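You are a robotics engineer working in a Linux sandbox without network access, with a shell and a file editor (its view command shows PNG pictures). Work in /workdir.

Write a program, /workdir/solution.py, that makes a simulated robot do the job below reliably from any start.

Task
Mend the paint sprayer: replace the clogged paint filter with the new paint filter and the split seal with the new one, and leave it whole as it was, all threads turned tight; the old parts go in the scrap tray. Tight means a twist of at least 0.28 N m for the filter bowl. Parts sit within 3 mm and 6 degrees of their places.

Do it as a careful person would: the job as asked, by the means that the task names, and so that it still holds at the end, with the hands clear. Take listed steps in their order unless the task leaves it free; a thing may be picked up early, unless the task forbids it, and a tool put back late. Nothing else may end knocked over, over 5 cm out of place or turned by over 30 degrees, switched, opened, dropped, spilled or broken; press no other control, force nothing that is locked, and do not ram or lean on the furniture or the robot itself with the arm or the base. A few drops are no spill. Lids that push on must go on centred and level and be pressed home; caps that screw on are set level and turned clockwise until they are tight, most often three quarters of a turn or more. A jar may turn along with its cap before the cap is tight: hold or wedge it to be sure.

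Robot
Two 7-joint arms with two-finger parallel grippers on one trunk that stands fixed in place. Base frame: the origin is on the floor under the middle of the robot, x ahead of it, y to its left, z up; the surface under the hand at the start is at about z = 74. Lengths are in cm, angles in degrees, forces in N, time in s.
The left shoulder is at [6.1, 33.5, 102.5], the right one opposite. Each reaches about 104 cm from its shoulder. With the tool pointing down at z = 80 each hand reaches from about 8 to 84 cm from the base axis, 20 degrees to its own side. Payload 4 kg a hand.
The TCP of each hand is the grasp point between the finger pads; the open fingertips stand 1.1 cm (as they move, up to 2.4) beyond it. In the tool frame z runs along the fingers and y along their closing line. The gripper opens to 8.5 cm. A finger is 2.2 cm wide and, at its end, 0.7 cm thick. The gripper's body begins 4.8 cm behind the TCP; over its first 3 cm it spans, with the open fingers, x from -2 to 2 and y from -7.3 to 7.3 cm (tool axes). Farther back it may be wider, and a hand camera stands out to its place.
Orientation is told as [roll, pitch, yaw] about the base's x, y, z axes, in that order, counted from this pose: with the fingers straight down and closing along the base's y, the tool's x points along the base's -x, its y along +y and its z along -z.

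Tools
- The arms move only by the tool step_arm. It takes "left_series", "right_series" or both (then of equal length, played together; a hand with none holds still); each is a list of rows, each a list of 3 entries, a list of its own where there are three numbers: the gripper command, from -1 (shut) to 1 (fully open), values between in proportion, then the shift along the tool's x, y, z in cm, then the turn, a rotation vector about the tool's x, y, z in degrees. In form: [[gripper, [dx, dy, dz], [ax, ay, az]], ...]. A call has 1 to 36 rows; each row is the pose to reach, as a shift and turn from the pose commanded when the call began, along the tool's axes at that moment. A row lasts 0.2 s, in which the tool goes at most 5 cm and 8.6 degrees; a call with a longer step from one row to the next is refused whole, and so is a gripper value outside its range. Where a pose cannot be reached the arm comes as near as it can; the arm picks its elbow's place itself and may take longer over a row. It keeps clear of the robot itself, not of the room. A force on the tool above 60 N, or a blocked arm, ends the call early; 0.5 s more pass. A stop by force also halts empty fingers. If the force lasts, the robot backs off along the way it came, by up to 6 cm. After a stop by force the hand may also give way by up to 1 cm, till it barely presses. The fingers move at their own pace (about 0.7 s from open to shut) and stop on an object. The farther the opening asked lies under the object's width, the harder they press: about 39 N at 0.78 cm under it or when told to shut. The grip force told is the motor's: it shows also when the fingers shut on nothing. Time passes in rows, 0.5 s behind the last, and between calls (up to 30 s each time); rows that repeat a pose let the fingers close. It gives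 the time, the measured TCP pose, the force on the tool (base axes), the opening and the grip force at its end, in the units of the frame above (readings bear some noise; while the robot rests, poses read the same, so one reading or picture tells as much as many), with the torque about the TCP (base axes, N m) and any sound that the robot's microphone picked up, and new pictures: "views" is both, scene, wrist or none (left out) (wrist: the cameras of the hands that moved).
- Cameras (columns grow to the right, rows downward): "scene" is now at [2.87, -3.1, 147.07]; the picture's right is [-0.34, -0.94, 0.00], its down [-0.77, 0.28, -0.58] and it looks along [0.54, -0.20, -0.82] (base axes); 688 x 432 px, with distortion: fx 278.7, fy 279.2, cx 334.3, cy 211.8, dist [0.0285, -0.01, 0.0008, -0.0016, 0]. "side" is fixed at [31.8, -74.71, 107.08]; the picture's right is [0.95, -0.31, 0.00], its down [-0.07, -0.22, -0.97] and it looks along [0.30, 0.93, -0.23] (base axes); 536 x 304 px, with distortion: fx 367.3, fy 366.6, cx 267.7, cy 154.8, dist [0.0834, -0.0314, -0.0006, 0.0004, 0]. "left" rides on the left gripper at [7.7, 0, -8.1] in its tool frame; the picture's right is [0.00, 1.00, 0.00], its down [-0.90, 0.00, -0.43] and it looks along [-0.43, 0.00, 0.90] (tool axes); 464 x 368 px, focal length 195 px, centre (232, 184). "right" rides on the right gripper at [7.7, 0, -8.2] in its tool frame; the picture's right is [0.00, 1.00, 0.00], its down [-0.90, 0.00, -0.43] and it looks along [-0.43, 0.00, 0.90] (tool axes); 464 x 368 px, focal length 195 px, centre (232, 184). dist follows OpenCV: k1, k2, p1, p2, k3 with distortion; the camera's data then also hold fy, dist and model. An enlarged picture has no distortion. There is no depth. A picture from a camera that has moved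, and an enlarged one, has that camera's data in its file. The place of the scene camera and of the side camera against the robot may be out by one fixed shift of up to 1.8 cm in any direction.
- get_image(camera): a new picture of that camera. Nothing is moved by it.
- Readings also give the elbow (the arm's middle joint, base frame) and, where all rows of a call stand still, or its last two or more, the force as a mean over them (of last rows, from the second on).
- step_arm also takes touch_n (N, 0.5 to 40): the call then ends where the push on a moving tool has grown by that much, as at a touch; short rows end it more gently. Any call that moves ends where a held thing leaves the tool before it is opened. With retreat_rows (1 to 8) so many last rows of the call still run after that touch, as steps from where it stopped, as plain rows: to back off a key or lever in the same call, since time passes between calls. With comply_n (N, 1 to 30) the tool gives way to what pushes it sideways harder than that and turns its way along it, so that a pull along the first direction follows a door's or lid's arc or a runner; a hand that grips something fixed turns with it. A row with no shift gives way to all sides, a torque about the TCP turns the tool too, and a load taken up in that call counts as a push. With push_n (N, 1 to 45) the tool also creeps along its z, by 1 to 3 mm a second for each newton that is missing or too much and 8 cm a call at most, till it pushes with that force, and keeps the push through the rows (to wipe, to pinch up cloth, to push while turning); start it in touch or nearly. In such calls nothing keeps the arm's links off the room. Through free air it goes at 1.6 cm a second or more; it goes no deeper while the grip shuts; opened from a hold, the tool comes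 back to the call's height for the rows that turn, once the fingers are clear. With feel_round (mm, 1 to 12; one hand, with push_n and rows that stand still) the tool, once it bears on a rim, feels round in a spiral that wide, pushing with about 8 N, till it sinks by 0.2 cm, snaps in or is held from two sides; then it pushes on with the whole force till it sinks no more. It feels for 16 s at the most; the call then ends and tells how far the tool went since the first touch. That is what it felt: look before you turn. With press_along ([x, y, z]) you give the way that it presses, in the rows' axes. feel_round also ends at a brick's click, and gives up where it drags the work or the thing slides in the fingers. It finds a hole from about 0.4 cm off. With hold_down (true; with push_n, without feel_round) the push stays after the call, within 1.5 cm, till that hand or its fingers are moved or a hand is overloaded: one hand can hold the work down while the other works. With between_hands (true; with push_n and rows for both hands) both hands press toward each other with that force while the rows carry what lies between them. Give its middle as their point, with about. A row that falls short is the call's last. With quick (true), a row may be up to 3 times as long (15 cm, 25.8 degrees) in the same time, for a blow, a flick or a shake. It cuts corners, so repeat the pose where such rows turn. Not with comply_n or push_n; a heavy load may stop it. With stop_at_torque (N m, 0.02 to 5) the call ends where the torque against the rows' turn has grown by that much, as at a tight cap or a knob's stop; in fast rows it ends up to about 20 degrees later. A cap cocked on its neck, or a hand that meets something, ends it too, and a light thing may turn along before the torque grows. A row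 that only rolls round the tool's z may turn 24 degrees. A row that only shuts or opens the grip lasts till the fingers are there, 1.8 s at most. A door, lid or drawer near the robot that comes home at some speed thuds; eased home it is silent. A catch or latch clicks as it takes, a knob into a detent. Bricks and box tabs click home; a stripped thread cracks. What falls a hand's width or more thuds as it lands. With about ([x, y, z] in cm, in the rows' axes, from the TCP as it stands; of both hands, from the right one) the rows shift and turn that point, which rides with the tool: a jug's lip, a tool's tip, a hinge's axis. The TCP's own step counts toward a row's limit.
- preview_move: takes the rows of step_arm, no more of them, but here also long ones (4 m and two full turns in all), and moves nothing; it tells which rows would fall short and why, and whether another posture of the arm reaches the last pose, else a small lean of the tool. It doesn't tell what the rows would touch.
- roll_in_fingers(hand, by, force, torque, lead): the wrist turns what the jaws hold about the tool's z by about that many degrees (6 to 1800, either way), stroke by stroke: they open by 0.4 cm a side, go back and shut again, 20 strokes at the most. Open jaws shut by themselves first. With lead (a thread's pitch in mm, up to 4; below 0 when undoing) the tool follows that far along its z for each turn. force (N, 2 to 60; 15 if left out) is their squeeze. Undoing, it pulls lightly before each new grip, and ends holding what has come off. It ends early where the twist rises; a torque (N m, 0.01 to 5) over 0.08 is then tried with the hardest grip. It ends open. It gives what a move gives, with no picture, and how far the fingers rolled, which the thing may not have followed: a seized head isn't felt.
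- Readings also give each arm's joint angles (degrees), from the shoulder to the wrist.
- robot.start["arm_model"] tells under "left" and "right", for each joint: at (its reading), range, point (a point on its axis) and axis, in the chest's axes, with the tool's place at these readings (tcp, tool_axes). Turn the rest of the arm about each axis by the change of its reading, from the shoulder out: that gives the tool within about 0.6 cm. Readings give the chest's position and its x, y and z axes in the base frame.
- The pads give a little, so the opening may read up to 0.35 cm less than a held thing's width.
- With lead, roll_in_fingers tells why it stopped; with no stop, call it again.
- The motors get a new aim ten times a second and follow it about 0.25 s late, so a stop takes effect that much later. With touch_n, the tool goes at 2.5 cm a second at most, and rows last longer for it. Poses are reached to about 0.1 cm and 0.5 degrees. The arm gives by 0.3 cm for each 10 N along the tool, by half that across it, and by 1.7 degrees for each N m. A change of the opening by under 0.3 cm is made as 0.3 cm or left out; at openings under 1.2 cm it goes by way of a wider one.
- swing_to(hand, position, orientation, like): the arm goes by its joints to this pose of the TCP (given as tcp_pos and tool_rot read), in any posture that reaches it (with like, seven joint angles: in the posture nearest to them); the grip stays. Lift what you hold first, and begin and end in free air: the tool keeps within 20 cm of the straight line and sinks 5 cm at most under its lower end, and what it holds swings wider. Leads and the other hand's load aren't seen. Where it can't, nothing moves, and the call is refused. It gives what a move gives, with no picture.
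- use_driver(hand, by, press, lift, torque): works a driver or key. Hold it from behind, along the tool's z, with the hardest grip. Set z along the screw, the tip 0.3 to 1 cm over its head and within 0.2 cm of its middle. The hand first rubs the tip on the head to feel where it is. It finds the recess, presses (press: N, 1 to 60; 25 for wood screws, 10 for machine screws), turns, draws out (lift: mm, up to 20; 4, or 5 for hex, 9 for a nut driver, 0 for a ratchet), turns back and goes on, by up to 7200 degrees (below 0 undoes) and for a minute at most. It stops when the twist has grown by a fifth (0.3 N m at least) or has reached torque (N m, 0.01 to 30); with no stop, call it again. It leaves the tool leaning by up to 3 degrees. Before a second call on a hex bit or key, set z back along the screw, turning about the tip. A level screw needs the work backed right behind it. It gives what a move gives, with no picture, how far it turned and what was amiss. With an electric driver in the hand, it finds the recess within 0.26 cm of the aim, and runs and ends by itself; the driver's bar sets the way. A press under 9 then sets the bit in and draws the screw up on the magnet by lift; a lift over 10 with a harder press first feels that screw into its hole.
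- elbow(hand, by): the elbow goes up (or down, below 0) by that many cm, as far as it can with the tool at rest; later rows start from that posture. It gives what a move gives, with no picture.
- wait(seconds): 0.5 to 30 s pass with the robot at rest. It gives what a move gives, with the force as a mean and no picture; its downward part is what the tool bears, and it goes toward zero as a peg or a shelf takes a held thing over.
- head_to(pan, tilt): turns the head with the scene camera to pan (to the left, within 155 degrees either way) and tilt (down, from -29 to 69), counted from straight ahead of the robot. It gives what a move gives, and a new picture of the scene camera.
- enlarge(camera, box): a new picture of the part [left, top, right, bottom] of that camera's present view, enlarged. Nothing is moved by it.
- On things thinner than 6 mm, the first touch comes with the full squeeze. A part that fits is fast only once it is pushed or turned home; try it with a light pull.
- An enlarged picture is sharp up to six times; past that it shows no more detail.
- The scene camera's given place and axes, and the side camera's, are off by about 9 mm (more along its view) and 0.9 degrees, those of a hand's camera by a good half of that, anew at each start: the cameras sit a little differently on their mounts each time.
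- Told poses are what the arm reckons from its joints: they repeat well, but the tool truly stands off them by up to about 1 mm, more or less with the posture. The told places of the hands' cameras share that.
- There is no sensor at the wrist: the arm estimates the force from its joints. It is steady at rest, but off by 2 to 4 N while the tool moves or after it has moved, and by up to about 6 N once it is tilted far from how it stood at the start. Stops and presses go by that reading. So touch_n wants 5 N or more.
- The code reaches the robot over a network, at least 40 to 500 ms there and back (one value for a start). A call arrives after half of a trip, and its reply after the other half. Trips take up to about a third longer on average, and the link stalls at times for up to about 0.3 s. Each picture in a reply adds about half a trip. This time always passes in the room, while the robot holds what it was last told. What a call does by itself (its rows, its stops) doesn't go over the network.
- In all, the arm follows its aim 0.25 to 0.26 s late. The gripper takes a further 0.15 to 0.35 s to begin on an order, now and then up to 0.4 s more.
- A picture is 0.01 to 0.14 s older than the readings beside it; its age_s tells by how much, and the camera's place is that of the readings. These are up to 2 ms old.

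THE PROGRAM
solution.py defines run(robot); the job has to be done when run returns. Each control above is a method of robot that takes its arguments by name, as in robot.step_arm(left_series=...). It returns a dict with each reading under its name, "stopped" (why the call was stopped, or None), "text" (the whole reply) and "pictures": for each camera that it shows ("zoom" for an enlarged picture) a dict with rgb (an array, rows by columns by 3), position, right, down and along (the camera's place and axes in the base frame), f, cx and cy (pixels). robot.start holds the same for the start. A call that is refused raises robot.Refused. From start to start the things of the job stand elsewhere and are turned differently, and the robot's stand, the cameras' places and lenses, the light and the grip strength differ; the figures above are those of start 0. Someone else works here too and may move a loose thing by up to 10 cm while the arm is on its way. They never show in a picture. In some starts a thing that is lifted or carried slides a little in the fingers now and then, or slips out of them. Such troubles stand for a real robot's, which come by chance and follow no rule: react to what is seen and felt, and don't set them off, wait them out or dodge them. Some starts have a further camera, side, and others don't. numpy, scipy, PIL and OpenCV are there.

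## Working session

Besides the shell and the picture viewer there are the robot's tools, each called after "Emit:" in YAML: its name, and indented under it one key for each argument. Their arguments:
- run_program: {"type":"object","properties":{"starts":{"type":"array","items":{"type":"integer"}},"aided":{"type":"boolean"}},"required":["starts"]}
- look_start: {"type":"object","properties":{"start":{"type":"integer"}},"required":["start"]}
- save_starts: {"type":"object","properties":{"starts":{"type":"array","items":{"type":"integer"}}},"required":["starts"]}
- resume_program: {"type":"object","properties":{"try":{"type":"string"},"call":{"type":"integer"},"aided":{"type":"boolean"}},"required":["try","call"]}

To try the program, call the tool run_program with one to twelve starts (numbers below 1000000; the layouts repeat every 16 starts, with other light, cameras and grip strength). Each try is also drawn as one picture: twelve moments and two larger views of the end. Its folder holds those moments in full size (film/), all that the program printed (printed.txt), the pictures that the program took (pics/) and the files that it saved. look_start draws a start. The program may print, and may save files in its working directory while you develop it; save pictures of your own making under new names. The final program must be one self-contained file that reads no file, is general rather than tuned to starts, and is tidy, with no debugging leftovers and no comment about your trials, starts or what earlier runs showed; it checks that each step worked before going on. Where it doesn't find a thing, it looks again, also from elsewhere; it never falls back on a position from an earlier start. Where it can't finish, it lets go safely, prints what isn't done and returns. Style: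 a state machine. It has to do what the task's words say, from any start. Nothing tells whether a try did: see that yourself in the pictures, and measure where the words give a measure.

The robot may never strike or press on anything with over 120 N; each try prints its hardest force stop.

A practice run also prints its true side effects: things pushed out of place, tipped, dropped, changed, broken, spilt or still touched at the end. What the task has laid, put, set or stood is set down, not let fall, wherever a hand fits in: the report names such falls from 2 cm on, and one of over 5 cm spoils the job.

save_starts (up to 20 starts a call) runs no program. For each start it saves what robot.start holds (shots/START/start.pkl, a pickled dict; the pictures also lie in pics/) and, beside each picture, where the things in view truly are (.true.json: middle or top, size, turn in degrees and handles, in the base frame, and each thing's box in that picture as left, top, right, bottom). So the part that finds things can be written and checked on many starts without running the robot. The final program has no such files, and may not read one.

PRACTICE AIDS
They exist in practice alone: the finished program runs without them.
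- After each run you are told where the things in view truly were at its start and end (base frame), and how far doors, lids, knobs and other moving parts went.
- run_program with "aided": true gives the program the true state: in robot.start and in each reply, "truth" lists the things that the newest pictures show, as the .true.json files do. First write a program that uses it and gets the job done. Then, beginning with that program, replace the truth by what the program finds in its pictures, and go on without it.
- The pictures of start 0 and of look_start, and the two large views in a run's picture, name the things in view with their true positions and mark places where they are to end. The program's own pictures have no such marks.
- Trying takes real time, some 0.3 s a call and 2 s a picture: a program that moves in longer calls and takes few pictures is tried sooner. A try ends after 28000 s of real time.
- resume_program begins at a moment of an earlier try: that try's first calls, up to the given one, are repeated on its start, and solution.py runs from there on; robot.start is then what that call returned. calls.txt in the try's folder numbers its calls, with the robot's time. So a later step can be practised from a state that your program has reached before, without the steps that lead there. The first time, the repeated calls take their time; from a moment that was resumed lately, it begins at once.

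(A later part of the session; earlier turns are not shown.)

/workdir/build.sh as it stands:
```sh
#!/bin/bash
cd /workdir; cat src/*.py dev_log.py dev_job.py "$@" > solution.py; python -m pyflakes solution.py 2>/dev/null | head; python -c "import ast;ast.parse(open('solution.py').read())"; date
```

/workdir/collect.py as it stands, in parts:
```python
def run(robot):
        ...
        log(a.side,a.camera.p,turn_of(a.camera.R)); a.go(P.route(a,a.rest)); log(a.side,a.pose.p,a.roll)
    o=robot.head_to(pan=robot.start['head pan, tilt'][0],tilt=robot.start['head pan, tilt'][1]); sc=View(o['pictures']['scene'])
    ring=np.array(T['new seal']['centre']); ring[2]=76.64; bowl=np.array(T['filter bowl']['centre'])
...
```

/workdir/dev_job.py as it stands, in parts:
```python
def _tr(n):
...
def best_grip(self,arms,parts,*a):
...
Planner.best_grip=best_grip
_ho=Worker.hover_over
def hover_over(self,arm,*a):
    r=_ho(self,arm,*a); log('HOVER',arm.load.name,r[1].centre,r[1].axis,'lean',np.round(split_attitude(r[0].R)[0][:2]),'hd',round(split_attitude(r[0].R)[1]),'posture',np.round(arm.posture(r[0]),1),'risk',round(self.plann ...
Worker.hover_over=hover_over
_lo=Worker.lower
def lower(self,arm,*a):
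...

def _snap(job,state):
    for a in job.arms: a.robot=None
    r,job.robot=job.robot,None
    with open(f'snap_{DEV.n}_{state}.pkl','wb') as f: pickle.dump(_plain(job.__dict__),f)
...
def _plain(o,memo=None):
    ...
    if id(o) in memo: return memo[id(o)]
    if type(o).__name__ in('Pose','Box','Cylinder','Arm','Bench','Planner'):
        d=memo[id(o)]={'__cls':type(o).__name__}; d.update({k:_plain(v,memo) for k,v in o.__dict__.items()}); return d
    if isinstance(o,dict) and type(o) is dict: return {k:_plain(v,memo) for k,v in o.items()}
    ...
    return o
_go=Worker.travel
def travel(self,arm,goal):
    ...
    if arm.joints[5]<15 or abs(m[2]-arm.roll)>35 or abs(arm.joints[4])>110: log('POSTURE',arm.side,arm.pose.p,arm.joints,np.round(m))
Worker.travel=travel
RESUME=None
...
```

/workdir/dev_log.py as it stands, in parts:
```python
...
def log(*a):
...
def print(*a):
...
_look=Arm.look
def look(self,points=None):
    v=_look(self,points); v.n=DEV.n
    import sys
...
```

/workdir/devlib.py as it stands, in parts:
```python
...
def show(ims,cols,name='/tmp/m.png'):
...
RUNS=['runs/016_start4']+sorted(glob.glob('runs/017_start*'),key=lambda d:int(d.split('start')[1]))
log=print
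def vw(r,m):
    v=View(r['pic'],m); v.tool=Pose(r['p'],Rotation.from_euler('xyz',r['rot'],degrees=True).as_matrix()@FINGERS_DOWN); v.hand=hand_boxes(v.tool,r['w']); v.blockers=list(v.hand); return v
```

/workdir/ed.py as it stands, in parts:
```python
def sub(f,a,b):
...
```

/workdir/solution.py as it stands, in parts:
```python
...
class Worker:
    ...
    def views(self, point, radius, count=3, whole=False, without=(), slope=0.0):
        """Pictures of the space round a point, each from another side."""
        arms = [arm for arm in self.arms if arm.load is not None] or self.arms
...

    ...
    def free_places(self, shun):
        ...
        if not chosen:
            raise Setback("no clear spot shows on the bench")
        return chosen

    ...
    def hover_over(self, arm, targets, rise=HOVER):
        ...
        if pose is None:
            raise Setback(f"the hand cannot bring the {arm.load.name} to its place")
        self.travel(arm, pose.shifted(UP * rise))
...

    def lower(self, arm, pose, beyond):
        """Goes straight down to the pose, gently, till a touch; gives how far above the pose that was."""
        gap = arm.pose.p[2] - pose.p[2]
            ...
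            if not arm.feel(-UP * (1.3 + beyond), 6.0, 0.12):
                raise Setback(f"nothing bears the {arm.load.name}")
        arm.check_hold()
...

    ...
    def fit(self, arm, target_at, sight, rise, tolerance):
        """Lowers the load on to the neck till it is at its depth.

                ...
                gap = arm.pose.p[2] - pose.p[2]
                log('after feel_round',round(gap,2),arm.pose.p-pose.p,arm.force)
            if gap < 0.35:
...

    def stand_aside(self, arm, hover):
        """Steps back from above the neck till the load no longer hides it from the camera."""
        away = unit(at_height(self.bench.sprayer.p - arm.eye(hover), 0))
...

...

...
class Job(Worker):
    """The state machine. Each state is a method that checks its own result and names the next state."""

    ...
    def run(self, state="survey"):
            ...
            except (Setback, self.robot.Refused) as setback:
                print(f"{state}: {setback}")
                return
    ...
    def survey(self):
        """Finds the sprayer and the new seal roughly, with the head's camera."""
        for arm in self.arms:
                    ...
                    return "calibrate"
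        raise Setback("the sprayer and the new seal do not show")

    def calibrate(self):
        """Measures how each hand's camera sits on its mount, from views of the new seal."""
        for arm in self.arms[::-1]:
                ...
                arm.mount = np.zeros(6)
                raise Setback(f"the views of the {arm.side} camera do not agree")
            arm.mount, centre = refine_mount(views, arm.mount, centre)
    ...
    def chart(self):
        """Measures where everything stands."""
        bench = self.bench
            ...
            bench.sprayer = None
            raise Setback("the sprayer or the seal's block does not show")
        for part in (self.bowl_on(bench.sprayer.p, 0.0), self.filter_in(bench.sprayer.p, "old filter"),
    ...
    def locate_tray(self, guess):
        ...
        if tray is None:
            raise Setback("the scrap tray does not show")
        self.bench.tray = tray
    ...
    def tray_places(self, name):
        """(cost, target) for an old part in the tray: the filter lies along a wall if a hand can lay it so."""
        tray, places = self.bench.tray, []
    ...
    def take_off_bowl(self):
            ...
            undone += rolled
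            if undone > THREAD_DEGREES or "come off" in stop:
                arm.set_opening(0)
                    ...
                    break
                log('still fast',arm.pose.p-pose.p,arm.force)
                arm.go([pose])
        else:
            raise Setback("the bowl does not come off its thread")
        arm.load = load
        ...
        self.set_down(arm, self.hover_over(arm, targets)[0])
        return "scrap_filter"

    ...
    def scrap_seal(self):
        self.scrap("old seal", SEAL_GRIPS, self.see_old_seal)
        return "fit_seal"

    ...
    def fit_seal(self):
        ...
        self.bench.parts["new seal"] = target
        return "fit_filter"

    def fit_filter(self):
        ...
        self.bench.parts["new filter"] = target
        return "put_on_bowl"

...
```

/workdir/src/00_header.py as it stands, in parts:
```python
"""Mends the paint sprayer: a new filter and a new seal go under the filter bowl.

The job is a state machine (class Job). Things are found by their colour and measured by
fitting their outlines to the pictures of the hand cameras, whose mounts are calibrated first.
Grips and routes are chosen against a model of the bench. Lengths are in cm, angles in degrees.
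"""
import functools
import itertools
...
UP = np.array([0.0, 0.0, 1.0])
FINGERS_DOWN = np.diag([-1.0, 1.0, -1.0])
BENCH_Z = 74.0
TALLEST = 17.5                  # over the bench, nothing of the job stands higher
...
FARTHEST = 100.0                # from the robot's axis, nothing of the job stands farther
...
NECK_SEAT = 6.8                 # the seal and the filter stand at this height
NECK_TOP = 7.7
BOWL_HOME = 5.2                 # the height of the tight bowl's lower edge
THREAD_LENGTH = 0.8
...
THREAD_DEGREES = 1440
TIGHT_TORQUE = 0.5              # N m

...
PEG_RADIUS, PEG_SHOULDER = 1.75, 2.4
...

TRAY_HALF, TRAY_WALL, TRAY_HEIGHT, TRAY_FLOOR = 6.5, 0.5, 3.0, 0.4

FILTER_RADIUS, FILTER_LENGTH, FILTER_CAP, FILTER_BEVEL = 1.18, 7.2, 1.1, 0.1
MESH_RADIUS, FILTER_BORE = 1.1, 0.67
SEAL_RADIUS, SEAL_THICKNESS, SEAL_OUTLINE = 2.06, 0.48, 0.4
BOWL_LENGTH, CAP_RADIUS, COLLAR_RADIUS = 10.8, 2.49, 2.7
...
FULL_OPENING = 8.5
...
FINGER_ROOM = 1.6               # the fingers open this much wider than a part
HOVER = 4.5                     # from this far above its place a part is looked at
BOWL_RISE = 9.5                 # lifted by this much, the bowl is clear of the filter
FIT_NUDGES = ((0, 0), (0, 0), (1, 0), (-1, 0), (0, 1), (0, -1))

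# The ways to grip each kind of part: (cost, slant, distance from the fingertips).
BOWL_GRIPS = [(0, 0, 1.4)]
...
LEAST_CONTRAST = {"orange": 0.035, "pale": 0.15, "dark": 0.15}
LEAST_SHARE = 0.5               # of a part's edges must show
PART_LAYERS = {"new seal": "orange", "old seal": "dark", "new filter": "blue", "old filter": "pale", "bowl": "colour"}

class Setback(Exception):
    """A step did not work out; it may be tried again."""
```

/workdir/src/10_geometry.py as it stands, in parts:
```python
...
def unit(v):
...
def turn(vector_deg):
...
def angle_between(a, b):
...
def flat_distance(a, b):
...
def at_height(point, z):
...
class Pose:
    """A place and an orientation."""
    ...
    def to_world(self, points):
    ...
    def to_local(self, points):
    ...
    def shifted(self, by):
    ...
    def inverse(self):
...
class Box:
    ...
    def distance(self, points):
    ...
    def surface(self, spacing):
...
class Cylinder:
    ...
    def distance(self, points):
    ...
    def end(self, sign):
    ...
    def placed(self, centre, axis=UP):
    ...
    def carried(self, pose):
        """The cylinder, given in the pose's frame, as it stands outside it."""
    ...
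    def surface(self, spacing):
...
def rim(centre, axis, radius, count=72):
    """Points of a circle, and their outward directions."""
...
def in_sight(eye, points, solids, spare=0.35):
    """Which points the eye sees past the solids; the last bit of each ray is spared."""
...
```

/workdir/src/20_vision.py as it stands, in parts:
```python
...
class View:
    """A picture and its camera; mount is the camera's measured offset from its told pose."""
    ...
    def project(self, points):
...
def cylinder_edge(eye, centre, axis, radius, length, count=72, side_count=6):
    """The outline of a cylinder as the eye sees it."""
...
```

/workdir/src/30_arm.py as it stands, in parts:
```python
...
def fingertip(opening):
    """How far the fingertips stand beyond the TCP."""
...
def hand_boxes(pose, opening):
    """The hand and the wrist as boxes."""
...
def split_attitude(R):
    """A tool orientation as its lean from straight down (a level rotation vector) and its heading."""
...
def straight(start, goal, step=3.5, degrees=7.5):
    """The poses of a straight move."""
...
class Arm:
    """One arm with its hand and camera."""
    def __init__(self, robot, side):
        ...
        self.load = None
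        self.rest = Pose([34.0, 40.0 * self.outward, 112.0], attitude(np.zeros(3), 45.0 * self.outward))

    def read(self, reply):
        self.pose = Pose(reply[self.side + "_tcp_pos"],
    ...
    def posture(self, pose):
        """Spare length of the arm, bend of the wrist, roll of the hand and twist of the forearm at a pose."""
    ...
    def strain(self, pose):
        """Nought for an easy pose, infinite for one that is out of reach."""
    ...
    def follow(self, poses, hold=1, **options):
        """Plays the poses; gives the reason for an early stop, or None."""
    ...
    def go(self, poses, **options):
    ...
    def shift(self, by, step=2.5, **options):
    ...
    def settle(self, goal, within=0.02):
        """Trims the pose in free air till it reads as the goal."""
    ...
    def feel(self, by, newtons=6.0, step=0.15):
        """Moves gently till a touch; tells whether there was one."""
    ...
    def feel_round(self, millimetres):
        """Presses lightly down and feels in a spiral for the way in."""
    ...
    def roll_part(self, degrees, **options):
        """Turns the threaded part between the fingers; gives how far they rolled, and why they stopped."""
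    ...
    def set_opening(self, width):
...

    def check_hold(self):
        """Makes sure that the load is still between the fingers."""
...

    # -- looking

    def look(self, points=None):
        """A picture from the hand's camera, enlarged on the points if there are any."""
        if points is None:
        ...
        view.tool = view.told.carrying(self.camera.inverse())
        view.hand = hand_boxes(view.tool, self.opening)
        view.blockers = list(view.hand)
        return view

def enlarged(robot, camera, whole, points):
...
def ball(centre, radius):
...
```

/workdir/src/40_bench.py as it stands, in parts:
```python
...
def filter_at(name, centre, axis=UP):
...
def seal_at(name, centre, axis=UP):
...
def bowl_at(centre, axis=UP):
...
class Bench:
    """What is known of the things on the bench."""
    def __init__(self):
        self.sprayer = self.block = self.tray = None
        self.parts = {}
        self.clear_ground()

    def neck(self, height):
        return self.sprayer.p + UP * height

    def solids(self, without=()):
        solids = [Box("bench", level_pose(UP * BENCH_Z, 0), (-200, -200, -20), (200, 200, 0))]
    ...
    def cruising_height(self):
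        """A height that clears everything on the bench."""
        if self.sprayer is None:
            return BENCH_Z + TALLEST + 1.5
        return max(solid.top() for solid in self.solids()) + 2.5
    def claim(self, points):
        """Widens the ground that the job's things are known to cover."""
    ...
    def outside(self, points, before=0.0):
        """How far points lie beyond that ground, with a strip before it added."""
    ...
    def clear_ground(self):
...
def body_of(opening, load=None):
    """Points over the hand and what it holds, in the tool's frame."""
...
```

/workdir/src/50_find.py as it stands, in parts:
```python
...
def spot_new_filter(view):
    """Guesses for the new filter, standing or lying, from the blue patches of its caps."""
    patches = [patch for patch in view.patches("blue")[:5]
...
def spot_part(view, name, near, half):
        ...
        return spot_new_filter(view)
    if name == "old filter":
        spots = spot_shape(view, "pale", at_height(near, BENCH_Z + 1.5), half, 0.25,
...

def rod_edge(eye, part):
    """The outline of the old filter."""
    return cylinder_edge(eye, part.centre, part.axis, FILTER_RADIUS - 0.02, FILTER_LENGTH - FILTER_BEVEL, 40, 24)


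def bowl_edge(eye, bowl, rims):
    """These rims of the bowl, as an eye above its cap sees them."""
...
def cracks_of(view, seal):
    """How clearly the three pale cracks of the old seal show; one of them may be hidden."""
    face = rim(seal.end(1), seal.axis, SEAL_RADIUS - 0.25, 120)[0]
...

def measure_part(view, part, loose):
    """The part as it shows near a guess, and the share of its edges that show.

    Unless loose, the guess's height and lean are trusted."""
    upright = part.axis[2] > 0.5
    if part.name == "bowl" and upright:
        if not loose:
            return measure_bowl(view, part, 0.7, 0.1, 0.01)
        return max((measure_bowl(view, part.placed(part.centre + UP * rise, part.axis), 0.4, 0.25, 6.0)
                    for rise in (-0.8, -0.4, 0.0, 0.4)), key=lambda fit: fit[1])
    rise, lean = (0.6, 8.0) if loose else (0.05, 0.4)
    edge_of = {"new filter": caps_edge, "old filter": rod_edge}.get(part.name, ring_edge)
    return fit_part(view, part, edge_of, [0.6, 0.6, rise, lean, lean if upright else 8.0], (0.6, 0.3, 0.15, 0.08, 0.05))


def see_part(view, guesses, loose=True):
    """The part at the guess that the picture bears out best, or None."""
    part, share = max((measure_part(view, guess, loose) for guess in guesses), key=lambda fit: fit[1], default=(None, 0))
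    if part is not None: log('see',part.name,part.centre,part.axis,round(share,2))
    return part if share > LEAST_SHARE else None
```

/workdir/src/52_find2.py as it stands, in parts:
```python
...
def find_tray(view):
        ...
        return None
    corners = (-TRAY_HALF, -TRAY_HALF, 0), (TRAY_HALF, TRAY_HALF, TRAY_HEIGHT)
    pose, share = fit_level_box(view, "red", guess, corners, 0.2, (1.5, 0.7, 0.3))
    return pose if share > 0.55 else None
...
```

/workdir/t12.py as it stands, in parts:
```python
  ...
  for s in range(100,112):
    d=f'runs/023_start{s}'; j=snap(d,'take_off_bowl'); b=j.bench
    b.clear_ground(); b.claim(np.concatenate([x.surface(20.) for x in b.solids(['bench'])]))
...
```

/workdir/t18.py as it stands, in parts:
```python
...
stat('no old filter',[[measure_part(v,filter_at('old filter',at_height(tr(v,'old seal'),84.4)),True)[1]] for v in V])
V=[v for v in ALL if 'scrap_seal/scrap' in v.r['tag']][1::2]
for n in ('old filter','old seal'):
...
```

View /workdir/runs/002_start0/pics/006_zoom.png

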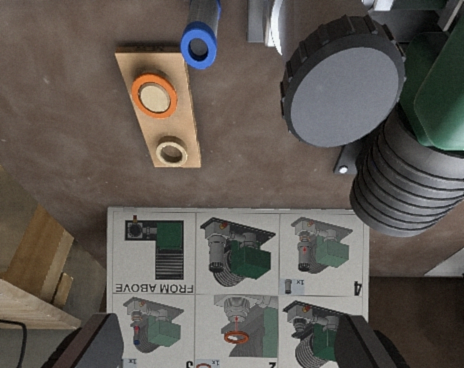

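```bash
cd /workdir && python - <<'E'
from ed import *
# header
sub('src/00_header.py','import functools','import collections\nimport functools')
between('src/00_header.py','# The ways to grip','\nHUES','''# The ways to grip each part: (cost, slant, distance from the fingertips).
SEAL_GRIPS = [(0, 0, 0.6), (0.6, 12, 0.55), (1, -12, 0.55), (2, 22, 0.5), (2.5, -22, 0.5), (30, 0, 0.1)]
GRIPS = {
    "bowl": [(0, 0, 1.4)],
    "old seal": SEAL_GRIPS,
    "new seal": SEAL_GRIPS,
    "new filter": [(0, 0, 1.2), (0.3, 12, 1.2), (0.8, -15, 1.2), (2, -30, 1.2), (4, -45, 1.0), (5, -45, 0.35),
                   (8, 45, 0.35)],
    "old filter": [(0, 45, 0.35), (0.5, -45, 0.35), (0, 0, 1.2), (0.5, 20, 1.2), (0.5, -20, 1.2), (1, 0, 0.9),
                   (0, 90, 0.8), (0, -90, 0.8), (1, 70, 0.5), (1, -70, 0.5)],
}
OLD_PARTS = ("old filter", "old seal")
MOST_TRIES = {"decide": 60, "recover": 20, "find_part": 15}          # other states are entered four times at most
''')
sub('src/00_header.py',"LEAST_SHARE = 0.5               # of a part's edges must show\n",'')
sub('src/00_header.py','FIT_NUDGES =','SEAL_RELEASE = 0.65              # a seal\'s middle is this high over a level when the fingertips meet that\nFIT_NUDGES =')
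# arm
between('src/30_arm.py','    def check_hold','    # -- looking','''    def holding(self):
        """Whether there is a load between the fingers."""
        return self.load is not None and -0.6 < self.opening - 2 * self.load.radius < 0.4

    def check_hold(self):
        if self.load is not None and not self.holding():
            raise Setback(f"the {self.load.name} is not in the fingers")

    def unwind(self):
        """At rest, takes up the posture that the arm first had there, if it has strayed far from it."""
        if self.rest_joints is None:
            self.rest_joints = self.joints
        elif np.abs(np.subtract(self.joints, self.rest_joints)).max() > 75:
            log('UNWIND',self.joints,self.rest_joints)
            self.swing_to_rest()

    def swing_to_rest(self):
        angles = Rotation.from_matrix(self.rest.R @ FINGERS_DOWN).as_euler("xyz", degrees=True)
        self.read(self.robot.swing_to(hand=self.side, position=self.rest.p.tolist(), orientation=angles.tolist(),
                                      like=list(self.joints if self.rest_joints is None else self.rest_joints)))

''')
sub('src/30_arm.py','''45.0 * self.outward))
''','''45.0 * self.outward))
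        self.rest_joints = None
''')
sub('src/30_arm.py','''    def look(self, points=None):
        """A picture from the hand's camera, enlarged on the points if there are any."""''','''    def look(self, points=None, past_load=True):
        """A picture from the hand's camera, enlarged on the points if there are any."""''')
sub('src/30_arm.py','''        view.hand = hand_boxes(view.tool, self.opening)
        view.blockers = list(view.hand)
''','''        view.blockers = hand_boxes(view.tool, self.opening)
        if past_load and self.load is not None:
            view.blockers.append(self.load.carried(view.tool))
''')
sub('dev_log.py','def look(self,points=None):\n    v=_look(self,points)','def look(self,points=None,**k):\n    v=_look(self,points,**k)')
# bench
sub('src/40_bench.py','''        self.parts = {}
        self.clear_ground()
''','''        self.parts = {}
        self.missing = {}           # for each part whose place is in doubt, where to look first
        self.clear_ground()
''')
sub('src/40_bench.py','''        if self.sprayer is None:
            return BENCH_Z + TALLEST''','''        if self.sprayer is None or self.missing:
            return BENCH_Z + TALLEST''')
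sub('src/40_bench.py','''    def solids(self, without=()):''','''    def home(self, name, foot=None):
        """A part as it sits in the whole sprayer, whose neck has its foot there."""
        foot = self.sprayer.p if foot is None else foot
        if name == "bowl":
            return bowl_at(foot + UP * (BOWL_HOME + BOWL_LENGTH / 2))
        if "filter" in name:
            return filter_at(name, foot + UP * (NECK_SEAT + FILTER_LENGTH / 2))
        return seal_at(name, foot + UP * (NECK_SEAT + SEAL_THICKNESS / 2))

    def on_neck(self, part):
        return flat_distance(part.centre, self.sprayer.p) < 1.5 and part.axis[2] > 0.8

    def at_home(self, part):
        home = self.home(part.name).centre
        return (flat_distance(part.centre, home) < 0.5 and abs(part.centre[2] - home[2]) < 0.45
                and angle_between(part.axis, UP) < 7)

    def in_tray(self, point):
        return self.tray is not None and np.abs(self.tray.to_local(point)[:2]).max() < TRAY_HALF - TRAY_WALL

    def level_under(self, point):
        """The height of the level that lies under a point."""
        tops = [box.top() for box in self.solids() if isinstance(box, Box) and box.top() < point[2] + 0.3
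                and box.distance(at_height(point, box.top() - 0.05)) < 0]
        return max(tops + [BENCH_Z + TRAY_FLOOR * self.in_tray(point)])

    def record(self, part):
        """Notes a part's place, set square on what bears it if it stands or lies very nearly so."""
        upright = part.axis[2] > 0.5
        axis = UP if upright else unit(at_height(part.axis, 0))
        height = self.level_under(part.centre) + (part.length / 2 if upright else part.radius)
        if angle_between(axis, part.axis) < 7 and abs(height - part.centre[2]) < 0.6:
            part = part.placed(at_height(part.centre, height), axis)
        self.parts[part.name] = part
        self.missing.pop(part.name, None)
        self.claim(ball(part.centre, 2.0))

    def doubt(self, name, *places):
        """Has a part looked for again, first where it was last known and at these places."""
        last = [self.parts.pop(name).centre] if name in self.parts else []
        self.missing[name] = last + list(places) + self.missing.get(name, [])

    def solids(self, without=()):''')
# finders
between('src/50_find.py','def rod_edge','def bowl_edge','''def rod_edge(eye, part):
    """The outline of the old filter."""
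    return cylinder_edge(eye, part.centre, part.axis, FILTER_RADIUS - 0.02, FILTER_LENGTH - FILTER_BEVEL, 40, 24)


''')
between('src/50_find.py','def measure_part',None,'''def measure_part(view, part, loose):
    """The part as it shows near a guess, and the share of its edges that show.

    Unless loose, the guess's height and lean are trusted."""
    upright = part.axis[2] > 0.5
    if part.name == "bowl" and upright:
        fits = [measure_bowl(view, part, 0.7, 0.1, 0.01)]
        fits += [measure_bowl(view, part.placed(part.centre + UP * rise, part.axis), 0.4, 0.25, 6.0)
                 for rise in ((-0.8, -0.4, 0.0, 0.4) if loose else ())]
        return max(fits, key=lambda fit: fit[1])
    edge_of = {"new filter": caps_edge, "old filter": rod_edge}.get(part.name, ring_edge)
    fits = [fit_part(view, part, edge_of, [0.6, 0.6, rise, lean, lean if upright else 8.0], (0.6, 0.3, 0.15, 0.08, 0.05))
            for rise, lean in ([(0.6, 8.0), (0.6, 0.4)] if loose else [(0.05, 0.4)])]
    if part.name == "old filter" and upright:
        top, score = find_disc(view, part.end(1), ((FILTER_RADIUS, 0), (FILTER_BORE, 0)), 0.6, 0.06)
        if score > 0.6:
            return part.placed(top - part.axis * FILTER_LENGTH / 2, part.axis), score
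    return max(fits, key=lambda fit: fit[1])


''')
E
cat > src/60_work.py <<'E'
# ---------------------------------------------------------------- looking round

class Looker:
    """Brings the cameras to where they are needed, and finds things with them."""

    def __init__(self, robot):
        self.robot = robot
        self.bench = Bench()
        self.planner = Planner(self.bench)
        self.arms = [Arm(robot, "right"), Arm(robot, "left")]
        self.bench.claim([arm.pose.p for arm in self.arms])
        self.early_views = []

    def park(self, arm):
        if np.linalg.norm(arm.pose.p - arm.rest.p) > 1.5:
            arm.go(self.planner.route(arm, arm.rest))
        arm.unwind()

    def travel(self, arm, goal):
        for other in self.arms:
            if other is not arm:
                self.park(other)
        arm.go(self.planner.route(arm, goal))
        arm.check_hold()

    def views(self, point, radius, count=3, whole=False, slope=0.0):
        """Pictures of the space round a point, each from another side."""
        arms = [arm for arm in self.arms if arm.load is not None] or self.arms
        eyes = self.planner.eyes_over(point, radius, (0, 0.3, 0.55))
        marks = rim(point, UP, 0.4 * radius, 6)[0]
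        solids = [solid for solid in self.bench.solids() if solid.top() > point[2] + 1 and solid.distance(point) > 0]
        costs = [4 * np.mean(~in_sight(eye, marks, solids, 1.5))
                 + 2 * abs(flat_distance(eye, point) / (eye - point)[2] - slope) for eye in eyes]
        options = [(cost, arm, pose, k) for arm in arms
                   for cost, pose, k in self.planner.viewpoints(arm, point, radius, eyes)]
        for _ in range(count if options else 0):
            _, arm, pose, k = min(options, key=lambda o: o[0] + costs[o[3]] + self.planner.effort(o[1], o[2]))
            costs = [cost + 0.15 * max(35 - angle_between(eye - point, eyes[k] - point), 0)
                     for cost, eye in zip(costs, eyes)]
            self.travel(arm, pose)
            view = arm.look(None if whole else ball(point, radius))
            view.aim, view.span = point, radius + (7.0 if whole else 0.0)
            yield view

    def overviews(self):
        """Pictures that together cover the bench."""
        for x, y in ((6, -6), (-8, -4), (14, -14), (-4, 16), (14, 4), (-4, -22), (8, 28)):
            yield from self.views(self.bench.sprayer.to_world([x, y, 2.0]), 15.0, 1, whole=True)

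    def see(self, view, guesses, loose=True):
        """The part at the guess that the picture bears out best, or None."""
        fits = []
        for guess in guesses:
            if guess.name == "old seal" and self.bench.at_home(guess):
                foot, share = measure_neck(view, self.bench.sprayer.p, True)
                seal = self.bench.home(guess.name, foot)
                fits.append((seal, min(share + 0.2, 2 * cracks_of(view, seal))))
            else:
                part, share = measure_part(view, guess, loose)
                if part.name == "old seal" and self.bench.on_neck(part):
                    share = min(share, 2 * cracks_of(view, part))
                fits.append((part, share))
        part, share = max(fits, key=lambda fit: fit[1], default=(None, 0))
        if part is not None: log('see',part.name,part.centre,part.axis,round(share,2),len(fits),'truth',_tr(part.name))
        return part if share > (0.55 if loose else 0.4) else None

    def guesses(self, view, name):
        """Where in a picture a part may be: on the neck, on the peg, or where something like it has turned up."""
        bench = self.bench
        fixed = [bench.home(name)]
        if name == "bowl":
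            fixed.append(fixed[0].placed(fixed[0].centre + UP * (THREAD_LENGTH + 0.4)))
        if name == "new seal":
            fixed.append(seal_at(name, bench.block.p + UP * (PEG_SHOULDER + SEAL_THICKNESS / 2)))
        spotted = [guess for guess in spot_part(view, name, view.aim, view.span)
                   if min(solid.distance(guess.centre + UP * 0.9) for solid in bench.solids()) > 0]
        if name != "new filter":
            spotted = [guess for guess in spotted if bench.in_tray(guess.centre)
                       or all(measure_part(early, guess, True)[1] < 0.55 for early in self.early_views)]
        return [guess for guess in fixed if flat_distance(guess.centre, view.aim) < view.span] + spotted

    def locate(self, name):
        """Looks for a missing part, where it may be and then all over the bench; tells whether it was found."""
        places = [at_height(place, BENCH_Z + 2) for place in self.bench.missing[name]]
        near = [self.views(place, 11.0, 2) for k, place in enumerate(places)
                if all(flat_distance(place, other) > 6 for other in places[:k])]
        for view in itertools.chain(*near, self.overviews()):
            guess = self.see(view, self.guesses(view, name))
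            for close in () if guess is None else self.views(guess.centre, guess.length / 2 + 3.0, 2, slope=0.45):
                part = self.see(close, [guess] + self.guesses(close, name))
                if part is not None:
                    self.bench.record(part)
                    return True
        return False

    def locate_tray(self, guess):
        """Measures the tray, near a guess or wherever it stands, and finds the old parts that should lie in it."""
        bench = self.bench
        scrap = [name for name in OLD_PARTS if name in bench.parts and bench.in_tray(bench.parts[name].centre)]
        for guess in itertools.chain([guess], map(spot_tray, self.overviews())):
            for view in () if guess is None else self.views(guess.p + UP * 2, 11.0, 2):
                tray = find_tray(view)
                if tray is not None:
                    bench.tray = tray
                    bench.claim(Box("tray", tray, *TRAY_BOX).surface(20.0))
                    for name in scrap:
                        part = self.see(view, [spot for spot in spot_part(view, name, tray.p, TRAY_HALF)
                                               if bench.in_tray(spot.centre)])
                        if part is None:
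                            bench.doubt(name, tray.p)
                        else:
                            bench.record(part)
                    return
        raise Setback("the scrap tray does not show")

    def free_places(self):
        """(cost, place) for clear spots of the bench, away from its front edge and from where the work goes on."""
        bench, solids = self.bench, self.bench.solids(["bench"])
        shun = [bench.sprayer.p, bench.tray.p] + [part.centre for part in bench.parts.values()]
        found = []
        for x, y in ((-2, 14), (6, -14), (-4, 4), (8, 22)):
            centre = bench.sprayer.to_world([x, y, 0.0])
            for view in self.views(centre, 15.0, 1, whole=True):
                places, room = plain_room(view, centre, 26.0, solids)
                places, room = places[::3, ::3].reshape(-1, 3), room[::3, ::3].ravel()
                for solid in solids:
                    room = np.minimum(room, np.min([solid.distance(places + UP * h) for h in (0.5, 5.0)], axis=0))
                near = np.min([np.linalg.norm((places - point)[:, :2], axis=1) for point in shun], axis=0)
                behind = places[:, 0] - bench.front
                cost = (np.maximum(6.0 - room, 0) + 0.3 * np.maximum(17.0 - near, 0)
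                        + 0.05 * np.linalg.norm(places - bench.sprayer.p, axis=1)
                        + 0.15 * np.maximum(bench.outside(places), 0) + 0.25 * np.maximum(9.0 - behind, 0))
                usable = (room > 4.2) & (behind > 0) & (bench.outside(places) < 12.0)
                found += zip(cost[usable], places[usable])
            if sum(cost < 5.0 for cost, _ in found) > 3:
                break
        chosen = []
        for cost, place in sorted(found, key=lambda entry: entry[0]):
            if len(chosen) < 6 and all(flat_distance(place, other) > 3.0 for _, other in chosen):
                chosen.append((cost, place))
        if not chosen:
            raise Setback("no clear spot shows on the bench")
        return chosen


def first_found(finder, views):
    """What the finder makes of the first view in which it finds anything, or None."""
    return next((found for found in map(finder, views) if found is not None), None)


# ---------------------------------------------------------------- handwork

class Worker(Looker):
    """Taking, fitting and setting down, with whichever arm suits."""

    def __init__(self, robot):
        super().__init__(robot)
        self.handled = None         # the part that a hand is on its way to, or busy with

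    def reach_for(self, name, targets, rises=(HOVER, HOVER), grips=None):
        """Brings an open hand round a part, in a grip that suits one of the targets.

        Gives the arm, and the part in its frame."""
        self.handled, part = name, self.bench.parts[name]
        ends = [part] + ([part.placed(part.centre, -part.axis)] if part.axis[2] < 0.5 and name != "bowl" else [])
        plan = self.planner.best_grip(self.arms, ends, grips or GRIPS[name], targets, rises)
        if plan is None:
            raise Setback(f"no hand fits round the {name}")
        arm, load, pose, part = plan
        arm.set_opening(2 * part.radius + (2.4 if name == "bowl" else FINGER_ROOM))
        self.travel(arm, pose.shifted(UP * HOVER))
        view = arm.look(np.concatenate([ball(part.end(end), part.radius + 1.2) for end in (1, -1)]))
        seen = self.see(view, [part], loose=False)
        if seen is None or flat_distance(seen.centre, part.centre) > 0.8:
            raise Setback(f"the {name} is not where it was")
        seen = seen.placed(at_height(seen.centre, part.centre[2]), part.axis if part.axis[2] > 0.5 else seen.axis)
        self.bench.parts[name] = seen
        pose = aligned(pose, load, seen)
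        arm.settle(pose.shifted(UP * HOVER), 0.05)
        if arm.feel(-UP * HOVER, 9.0, 0.5):
            raise Setback(f"the fingers met something on their way to the {name}")
        arm.settle(pose, 0.05)
        return arm, load

    def take(self, name, targets, rise=HOVER, grips=None):
        """Picks a part up; gives the arm. rise is how high it will have to hover at the target."""
        arm, load = self.reach_for(name, targets, (HOVER, rise), grips)
        if fingertip(2 * load.radius) - load.centre[2] < SEAL_THICKNESS / 2 and "seal" in name:
            arm.set_opening(2 * load.radius + 0.7)
            arm.feel(-UP * 0.8, 5.0, 0.1)
            load = load_for(load, 0, SEAL_THICKNESS / 2)
        arm.set_opening(2 * load.radius - 0.9)
        arm.load = load
        arm.check_hold()
        self.lift(arm, HOVER)
        return arm

    def lift(self, arm, rise):
        if arm.feel(UP * 1.5, 15.0, 0.3):
            arm.check_hold()
            raise Setback(f"the {arm.load.name} does not come free")
        self.bench.parts.pop(arm.load.name, None)
        arm.shift(UP * (rise - 1.5), 1.5)
        arm.check_hold()

    def hover_over(self, arm, targets, rise=HOVER):
        """Carries the load to above the best of the targets; gives the pose that has it there."""
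        _, pose, _ = self.planner.best_pose(arm, arm.load, targets, rise)
        if pose is None:
            raise Setback(f"the hand cannot bring the {arm.load.name} to its place")
        self.travel(arm, pose.shifted(UP * rise))
        return pose

    def lower(self, arm, pose, beyond):
        """Goes straight down to the pose, gently, till a touch; gives how far above the pose that was."""
        gap = arm.pose.p[2] - pose.p[2]
        if gap < 1.6 or not arm.feel(-UP * (gap - 1.3), 7.0, 0.45):
            arm.settle(pose.shifted(UP * 1.3))
            if not arm.feel(-UP * (1.3 + beyond), 6.0, 0.12):
                raise Setback(f"nothing bears the {arm.load.name}")
        arm.check_hold()
        return arm.pose.p[2] - pose.p[2]

    def release(self, arm):
        part, arm.load = arm.load.carried(arm.pose), None
        self.bench.record(part)
        arm.set_opening(2 * part.radius + FINGER_ROOM)
        arm.shift(UP * HOVER, 1.0)

    def confirm(self, arm, name):
        """Looks at a part that the hand has just left."""
        part = self.bench.parts[name]
        view = arm.look(np.concatenate([ball(part.end(end), part.radius + 1.4) for end in (1, -1)]))
        seen = self.see(view, [part])
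        if seen is None:
            self.bench.doubt(name)
        else:
            self.bench.record(seen)
        self.handled = None

    def rest_places(self, part):
        """(cost, target) for a part on clear spots of the bench."""
        places = self.free_places()
        if "seal" in part.name:
            return [(cost, part.placed(place + UP * SEAL_RELEASE)) for cost, place in places]
        targets = [(cost, part.placed(place + UP * part.length / 2)) for cost, place in places]
        if part.name == "old filter":
            targets += [(cost, part.placed(place + UP * part.radius, way)) for cost, place in places[:2]
                        for way in ([1, 0, 0], [-1, 0, 0])]
        return targets

    def put_aside(self, arm, targets):
        """Sets the load down at one of the targets on the bench."""
        name = arm.load.name
        for _ in range(3):
            pose = self.hover_over(arm, targets)
            if self.lower(arm, pose, 2.5) < 1.0 or name != "bowl":
                self.release(arm)
                self.confirm(arm, name)
                return
            taken = arm.load.carried(pose).centre
            targets = [(cost, target) for cost, target in targets if flat_distance(target.centre, taken) > 2.0]
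            arm.shift(UP * HOVER, 1.0)
        raise Setback(f"the {name} met something before it was down")

    def fit(self, arm, rise, tolerance):
        """Lowers the load on to the neck till it is at its depth."""
        name = arm.load.name
        short = UP * (THREAD_LENGTH if name == "bowl" else 0.0)

        def target_at(foot):
            return self.bench.home(name, foot + short)

        pose = self.hover_over(arm, [(0, target_at(self.bench.sprayer.p))], rise)
        for along, across in FIT_NUDGES:
            self.stand_aside(arm, pose.shifted(UP * rise))
            foot = self.sight(arm)
            way = unit(at_height(arm.pose.R[:, 0], 0))
            pose = aligned(pose, arm.load, target_at(foot + tolerance * (along * way + across * np.cross(UP, way))))
            arm.settle(pose.shifted(UP * rise), 0.05)
            gap = self.lower(arm, pose, 0.9)
            log('fit gap',name,round(gap,2),'foot',foot,'nudge',along,across)
            if 0.3 < gap < 1.6:
                arm.feel_round(4)
                arm.check_hold()
                gap = arm.pose.p[2] - pose.p[2]
                log('after feel_round',round(gap,2),arm.pose.p-pose.p,arm.force)
            if gap < 0.35:
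                return
            self.lift(arm, max(rise - gap, 1.6))
        raise Setback(f"the {name} does not go home")

    def stand_aside(self, arm, hover):
        """Steps back from above the neck till the load no longer hides it from the camera."""
        away = unit(at_height(self.bench.sprayer.p - arm.eye(hover), 0))
        marks = rim(self.bench.neck(NECK_TOP), UP, 1.5, 12)[0]
        body = body_of(arm.opening, arm.load)

        def cost(pose):
            hidden = ~in_sight(arm.eye(pose), marks, hand_boxes(pose, arm.opening) + [arm.load.carried(pose)])
            return (10 * hidden.mean() + arm.strain(pose) + 0.3 * self.planner.risk([pose], body)
                    + 0.1 * np.linalg.norm(pose.p - hover.p))

        pose = min((hover.shifted(away * back + UP * up) for back in range(5) for up in (0, 1.5)), key=cost)
        arm.go(straight(arm.pose, pose, 1.5))
        arm.check_hold()

    def sight(self, arm):
        """Measures the load in the fingers and, in the same picture, the neck; gives the neck's foot."""
        bench, load = self.bench, arm.load.carried(arm.pose)
        points = [ball(load.end(end), load.radius + 0.7) for end in (1, -1)] + [ball(bench.neck(NECK_SEAT), 2.8)]
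        view = arm.look(np.concatenate(points), past_load=False)
        load = self.see(view, [arm.load.carried(view.tool)])
        if load is None:
            raise Setback(f"the {arm.load.name} does not show in the fingers")
        arm.load = load.carried(view.tool.inverse())
        view.blockers.append(load)
        if load.name == "bowl":
            view.blockers.append(bench.home("new filter"))
            seal, share = measure_part(view, bench.home("new seal"), False)
            foot = at_height(seal.centre, BENCH_Z)
        else:
            foot, share = measure_neck(view, bench.sprayer.p, load.name == "new filter")
        log('sight',load.name,arm.load.centre,arm.load.axis,'neck',foot,round(share,2))
        return foot if share > 0.45 and flat_distance(foot, bench.sprayer.p) < 0.6 else bench.sprayer.p

    def free_hand(self, arm):
        """Gets a hand out of whatever it was doing: what it holds is set down, or let go where it is fast."""
        arm.follow([arm.pose])
        if arm.holding() and not arm.feel(UP * 1.5, 15.0, 0.3):
            self.bench.parts.pop(arm.load.name, None)
            self.put_aside(arm, self.rest_places(arm.load))
        elif arm.load is not None:
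            self.bench.doubt(arm.load.name, arm.load.carried(arm.pose).centre)
            width, arm.load = 2 * arm.load.radius, None
            arm.set_opening(width + FINGER_ROOM)
        try:
            self.park(arm)
        except Setback:
            arm.follow(self.planner.climb(arm, arm.pose, body_of(arm.opening) - UP * 0.0))
            arm.shift(UP * max(arm.rest.p[2] - arm.pose.p[2], 0.5))
            arm.swing_to_rest()


E
cat > src/70_job.py <<'E'
# ---------------------------------------------------------------- the job

class Job(Worker):
    """The state machine. Each state is a method that checks its own result and names the next state."""

    def __init__(self, robot):
        super().__init__(robot)
        self.gearbox = self.ring = self.rough_tray = None
        self.charted = False
        self.tight = True

    def run(self, state="survey"):
        tries = collections.Counter()
        while state != "end":
            tries[state] += 1
            if tries[state] > MOST_TRIES.get(state, 4):
                state = "give_up"
            log('STATE',state); _snap(self,state)
            try:
                state = getattr(self, state)()
            except (Setback, self.robot.Refused) as setback:
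                print(f"{state}: {setback}")
                state = "end" if state == "give_up" else "recover"
        undone = [text for _, text in self.open_steps()]
        print("Not done: " + "; ".join(undone) + "." if undone else "The sprayer is mended.")

    def open_steps(self):
        """(state, what is amiss) for all that is still to do, in order."""
        if not self.charted:
            return [("survey", "the sprayer and its parts were not found")]
        bench = self.bench

        def scrapped(name):
            return name in bench.parts and bench.in_tray(bench.parts[name].centre)

        def fitted(name):
            return name in bench.parts and bench.at_home(bench.parts[name])

        steps = [(scrapped("old filter"), "scrap_filter", "the clogged filter is not in the tray"),
                 (scrapped("old seal"), "scrap_seal", "the split seal is not in the tray"),
                 (fitted("new seal"), "fit_seal", "the new seal is not fitted"),
                 (fitted("new filter"), "fit_filter", "the new filter is not fitted"),
                 ("bowl" in bench.parts and bench.on_neck(bench.parts["bowl"]), "put_on_bowl", "the bowl is not on"),
                 (self.tight, "tighten_bowl", "the bowl is not tight")]
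        return [(state, text) for done, state, text in steps if not done]

    # -- choosing the next step

    def decide(self):
        bench = self.bench
        if not self.charted:
            return "survey"
        if bench.missing:
            return "find_part"
        if any(name not in bench.parts for name in ("bowl", "new seal", "new filter")):
            return "give_up"
        gone = [state for name, state in zip(OLD_PARTS, ("scrap_filter", "scrap_seal")) if name not in bench.parts]
        steps = [state for state, _ in self.open_steps() if state not in gone]
        if bench.on_neck(bench.parts["bowl"]) and ("fit_seal" in steps or "fit_filter" in steps):
            return "take_off_bowl"
        return steps[0] if steps else "inspect"

    def recover(self):
        """Frees the hands, and has the part that was being handled looked for again."""
        for arm in sorted(self.arms, key=lambda arm: arm.load is None):
            self.free_hand(arm)
        if self.handled is not None:
            self.bench.doubt(self.handled)
            self.handled = None
        return "decide"

    def find_part(self):
        name = next(iter(self.bench.missing))
        if not self.locate(name):
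            print(f"The {name} does not show anywhere.")
            del self.bench.missing[name]
        return "decide"

    def give_up(self):
        """Lets go of what is held on whatever lies under it, and takes the hands away."""
        for arm in self.arms:
            if arm.holding():
                arm.feel(UP * (BENCH_Z - arm.pose.p[2]), 7.0, 0.45)
                self.release(arm)
        for arm in self.arms:
            self.free_hand(arm)
        return "end"

    # -- getting to know the bench

    def survey(self):
        """Finds the sprayer and the new seal roughly, with the head's camera."""
        for arm in self.arms:
            self.park(arm)
        for pan, tilt in (self.robot.start["head pan, tilt"], (0, 52), (25, 50), (-25, 50), (50, 50), (-50, 50)):
            scene = View(self.robot.head_to(pan=pan, tilt=tilt)["pictures"]["scene"])
            for gearbox, _ in spot_gearboxes(scene)[:3]:
                level = at_height(gearbox, BENCH_Z + PEG_SHOULDER + SEAL_THICKNESS / 2)
                close = View(enlarged(self.robot, "scene", scene, rim(level, UP, 33.0, 8)[0]))
                for ring in spot_rings(close, "new seal", level, 33.0):
                    if np.hypot(*ring.centre[:2]) < FARTHEST:
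                        self.gearbox, self.ring, self.rough_tray = gearbox, ring.centre, spot_tray(scene)
                        self.bench.clear_ground()
                        self.bench.claim(np.concatenate([ball(gearbox, 5.0), ball(ring.centre, 3.0)]))
                        return "calibrate"
        raise Setback("the sprayer and the new seal do not show")

    def calibrate(self):
        """Measures how each hand's camera sits on its mount, from views of the new seal."""
        for arm in self.arms[::-1]:
            views, marks, centre, worst = [], [], self.ring, np.inf
            for pose in self.planner.calibration_poses(arm, centre):
                self.travel(arm, pose)
                view = arm.look(ball(centre, 5.0 if views else 8.0))
                for guess in spot_rings(view, "new seal", centre, 3.0 if views else 6.0)[:1]:
                    seal, share = fit_part(view, guess, ring_edge, [1] * 5, (0.3, 0.15, 0.07, 0.04))
                    if share > 0.5:
                        views.append(view)
                        marks.append(view.project(seal.centre))
                        arm.mount, centre, worst = solve_mount(views, marks, self.ring)
            if len(views) < 4 or worst > 0.2:
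                arm.mount = np.zeros(6)
                raise Setback(f"the views of the {arm.side} camera do not agree")
            arm.mount, centre = refine_mount(views, arm.mount, centre)
            log('mount',arm.side,arm.mount,centre,len(views),round(worst,3))
            self.ring = at_height(centre, self.ring[2])
        return "chart"

    def chart(self):
        """Measures where everything stands."""
        bench = self.bench
        block = first_found(lambda view: find_block(view, self.ring), self.views(self.ring, 11.0))
        between = at_height(self.gearbox + 6.0 * unit(self.ring - self.gearbox), BENCH_Z + 12.0)
        sprayer = first_found(find_sprayer, self.views(between, 13.0, 4))
        if sprayer is None or block is None:
            raise Setback("the sprayer or the seal's block does not show")
        bench.sprayer, bench.block = sprayer, block
        bench.parts = {name: bench.home(name) for name in ("bowl", *OLD_PARTS)}
        bench.parts["new seal"] = seal_at("new seal", self.ring)
        bench.clear_ground()
        bench.claim(np.concatenate([solid.surface(20.0) for solid in bench.solids(["bench"])]))
        self.locate_tray(self.rough_tray)
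        bench.front = bench.ground[:, 0].min()
        self.early_views = list(itertools.islice(self.overviews(), 4))
        spots = [guess.centre for view in self.early_views for guess in [self.see(view, spot_new_filter(view))] if guess]
        bench.doubt("new filter", *spots[:1])
        self.charted = True
        return "decide"

    # -- the steps

    def take_off_bowl(self):
        bench = self.bench
        targets = self.rest_places(bench.parts["bowl"])
        raised = bench.parts["bowl"].centre[2] - bench.home("bowl").centre[2]
        undone = max(raised - 0.2, 0) / THREAD_LENGTH * THREAD_DEGREES
        arm, load = self.reach_for("bowl", targets, (BOWL_RISE, HOVER))
        self.tight = False
        for _ in range(8):
            rolled, stop = arm.roll_part(-max(THREAD_DEGREES + 40 - undone, 120))
            undone += rolled
            if undone > THREAD_DEGREES or "come off" in stop:
                arm.set_opening(0)
                pose = arm.pose
                if not arm.feel(UP * 1.2, 12.0, 0.15):
                    break
                log('still fast',arm.pose.p-pose.p,arm.force)
                arm.go([pose])
        else:
            arm.set_opening(FULL_OPENING)
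            raise Setback("the bowl does not come off its thread")
        arm.load = load
        self.lift(arm, BOWL_RISE - 1.0)
        self.sight(arm)
        self.put_aside(arm, targets)
        return "decide"

    def scrap_filter(self):
        return self.scrap("old filter")

    def scrap_seal(self):
        return self.scrap("old seal")

    def scrap(self, name):
        arm = self.take(name, self.tray_places(name))
        pose = self.hover_over(arm, self.tray_places(name))
        tray, share = fit_level_box(arm.look(), "red", self.bench.tray, TRAY_BOX, 0.2, (0.8, 0.4, 0.2))
        log('tray',round(share,2),round(flat_distance(tray.p, self.bench.tray.p),2))
        if share < 0.68 or flat_distance(tray.p, self.bench.tray.p) > 0.8:
            self.locate_tray(self.bench.tray)
            pose = self.hover_over(arm, self.tray_places(name))
        self.lower(arm, pose, 2.5)
        self.release(arm)
        self.handled = None
        self.locate_tray(self.bench.tray)
        return "decide"

    def tray_places(self, name):
        """(cost, target) for an old part in the tray: the filter lies along a wall if a hand can lay it so."""
        tray, places = self.bench.tray, []
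        for side in range(0, 360, 90):
            frame = Pose(tray.p + UP * TRAY_FLOOR, tray.R @ turn(UP * side))
            if name == "old filter":
                places += [(0, filter_at(name, frame.to_world([-1.6, y, FILTER_RADIUS]), frame.R[:, 0])) for y in (-1.3, 1.3)]
                places.append((25, filter_at(name, frame.to_world([2.0, 2.0, FILTER_LENGTH / 2]))))
            else:
                places += [(0, seal_at(name, frame.to_world([3.0, y, SEAL_RELEASE]))) for y in (-1.0, 0.0, 1.0)]
        others = [part for part in self.bench.parts.values() if part.name != name]
        gaps = [min(other.distance(target.surface(1.0)).min() for other in others) for _, target in places]
        return [(cost + 2 * max(2.0 - gap, 0), target) for (cost, target), gap in zip(places, gaps) if gap > 0.4]

    def fit_seal(self):
        return self.fit_new("new seal", 0.09)

    def fit_filter(self):
        return self.fit_new("new filter", 0.16)

    def fit_new(self, name, tolerance):
        bench = self.bench
        arm = self.take(name, [(0, bench.home(name))])
        self.fit(arm, HOVER, tolerance)
        self.release(arm)
        self.confirm(arm, name)
        if name in bench.parts and bench.at_home(bench.parts[name]):
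            bench.parts[name] = bench.home(name)
        return "decide"

    def put_on_bowl(self):
        arm = self.take("bowl", [(0, self.bench.home("bowl", self.bench.neck(THREAD_LENGTH)))], BOWL_RISE)
        self.fit(arm, BOWL_RISE, 0.2)
        self.bench.parts["bowl"], arm.load = arm.load.carried(arm.pose), None
        return self.screw_down(arm)

    def tighten_bowl(self):
        arm, _ = self.reach_for("bowl", [(0, self.bench.home("bowl"))])
        return self.screw_down(arm)

    def screw_down(self, arm):
        """Turns the bowl till it bears the torque without turning, and looks whether it has come down to its place."""
        bench, turned, held = self.bench, 0.0, False
        while not held and turned < 2 * THREAD_DEGREES:
            rolled, stop = arm.roll_part(1800, torque=TIGHT_TORQUE if turned < 1.3 * THREAD_DEGREES else LEAST_TORQUE)
            turned += max(rolled, 100)
            held = "twist" in stop and rolled < 15
        bench.parts["bowl"] = bench.home("bowl")
        arm.set_opening(FULL_OPENING)
        arm.shift(UP * HOVER, 1.0)
        self.confirm(arm, "bowl")
        if "bowl" in bench.parts and not bench.at_home(bench.parts["bowl"]):
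            print("The bowl has not come down on its thread.")
            return "take_off_bowl"
        self.tight = held
        return "decide"

    def inspect(self):
        """A last look into the tray; then the hands go to rest."""
        self.locate_tray(self.bench.tray)
        if self.bench.missing:
            return "decide"
        for arm in self.arms:
            self.park(arm)
        return "end"


def run(robot):
    Job(robot).run()
E
python - <<'E'
from ed import *
sub('src/00_header.py','TIGHT_TORQUE = 0.5              # N m','TIGHT_TORQUE, LEAST_TORQUE = 0.5, 0.38          # N m; the second is for a weak grip')
sub('src/00_header.py','= 6.5, 0.5, 3.0, 0.4\n','= 6.5, 0.5, 3.0, 0.4\nTRAY_BOX = ((-TRAY_HALF, -TRAY_HALF, 0.0), (TRAY_HALF, TRAY_HALF, TRAY_HEIGHT))\n')
sub('src/52_find2.py','''    corners = (-TRAY_HALF, -TRAY_HALF, 0), (TRAY_HALF, TRAY_HALF, TRAY_HEIGHT)
    pose, share = fit_level_box(view, "red", guess, corners,''','''    pose, share = fit_level_box(view, "red", guess, TRAY_BOX,''')
sub('src/40_bench.py','self.sprayer = self.block = self.tray = None','self.sprayer = self.block = self.tray = self.front = None')
between('dev_job.py','_ho=Worker','_lo=Worker','''_ho=Worker.hover_over
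def hover_over(self,arm,*a):
    r=_ho(self,arm,*a); t=arm.load.carried(r); log('HOVER',arm.load.name,t.centre,t.axis,'lean',np.round(split_attitude(r.R)[0][:2]),'hd',round(split_attitude(r.R)[1]),'posture',np.round(arm.posture(r),1),'risk',round(self.planner.risk([r],body_of(2*arm.load.radius+FINGER_ROOM)),1),'open',arm.opening); return r
Worker.hover_over=hover_over
''')
sub('dev_job.py','''_go=Worker.travel''','''_go=Looker.travel''')
sub('dev_job.py','''Worker.travel=travel''','''Looker.travel=travel''')
sub('dev_job.py',"in('Pose','Box','Cylinder','Arm','Bench','Planner')","in('Pose','Box','Cylinder','Arm','Bench','Planner','View')")
sub('dev_job.py',"d.update({k:_plain(v,memo) for k,v in o.__dict__.items()})","d.update({k:({} if k=='layers' else _plain(v,memo)) for k,v in o.__dict__.items()})")
sub('dev_job.py',"def _snap(job,state):\n","def _snap(job,state):\n    if state in('decide','survey'): return\n")
sub('devlib.py','log=print','log=print\n_tr=lambda n:None')
E
./build.sh
```

```text
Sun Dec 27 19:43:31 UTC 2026
```

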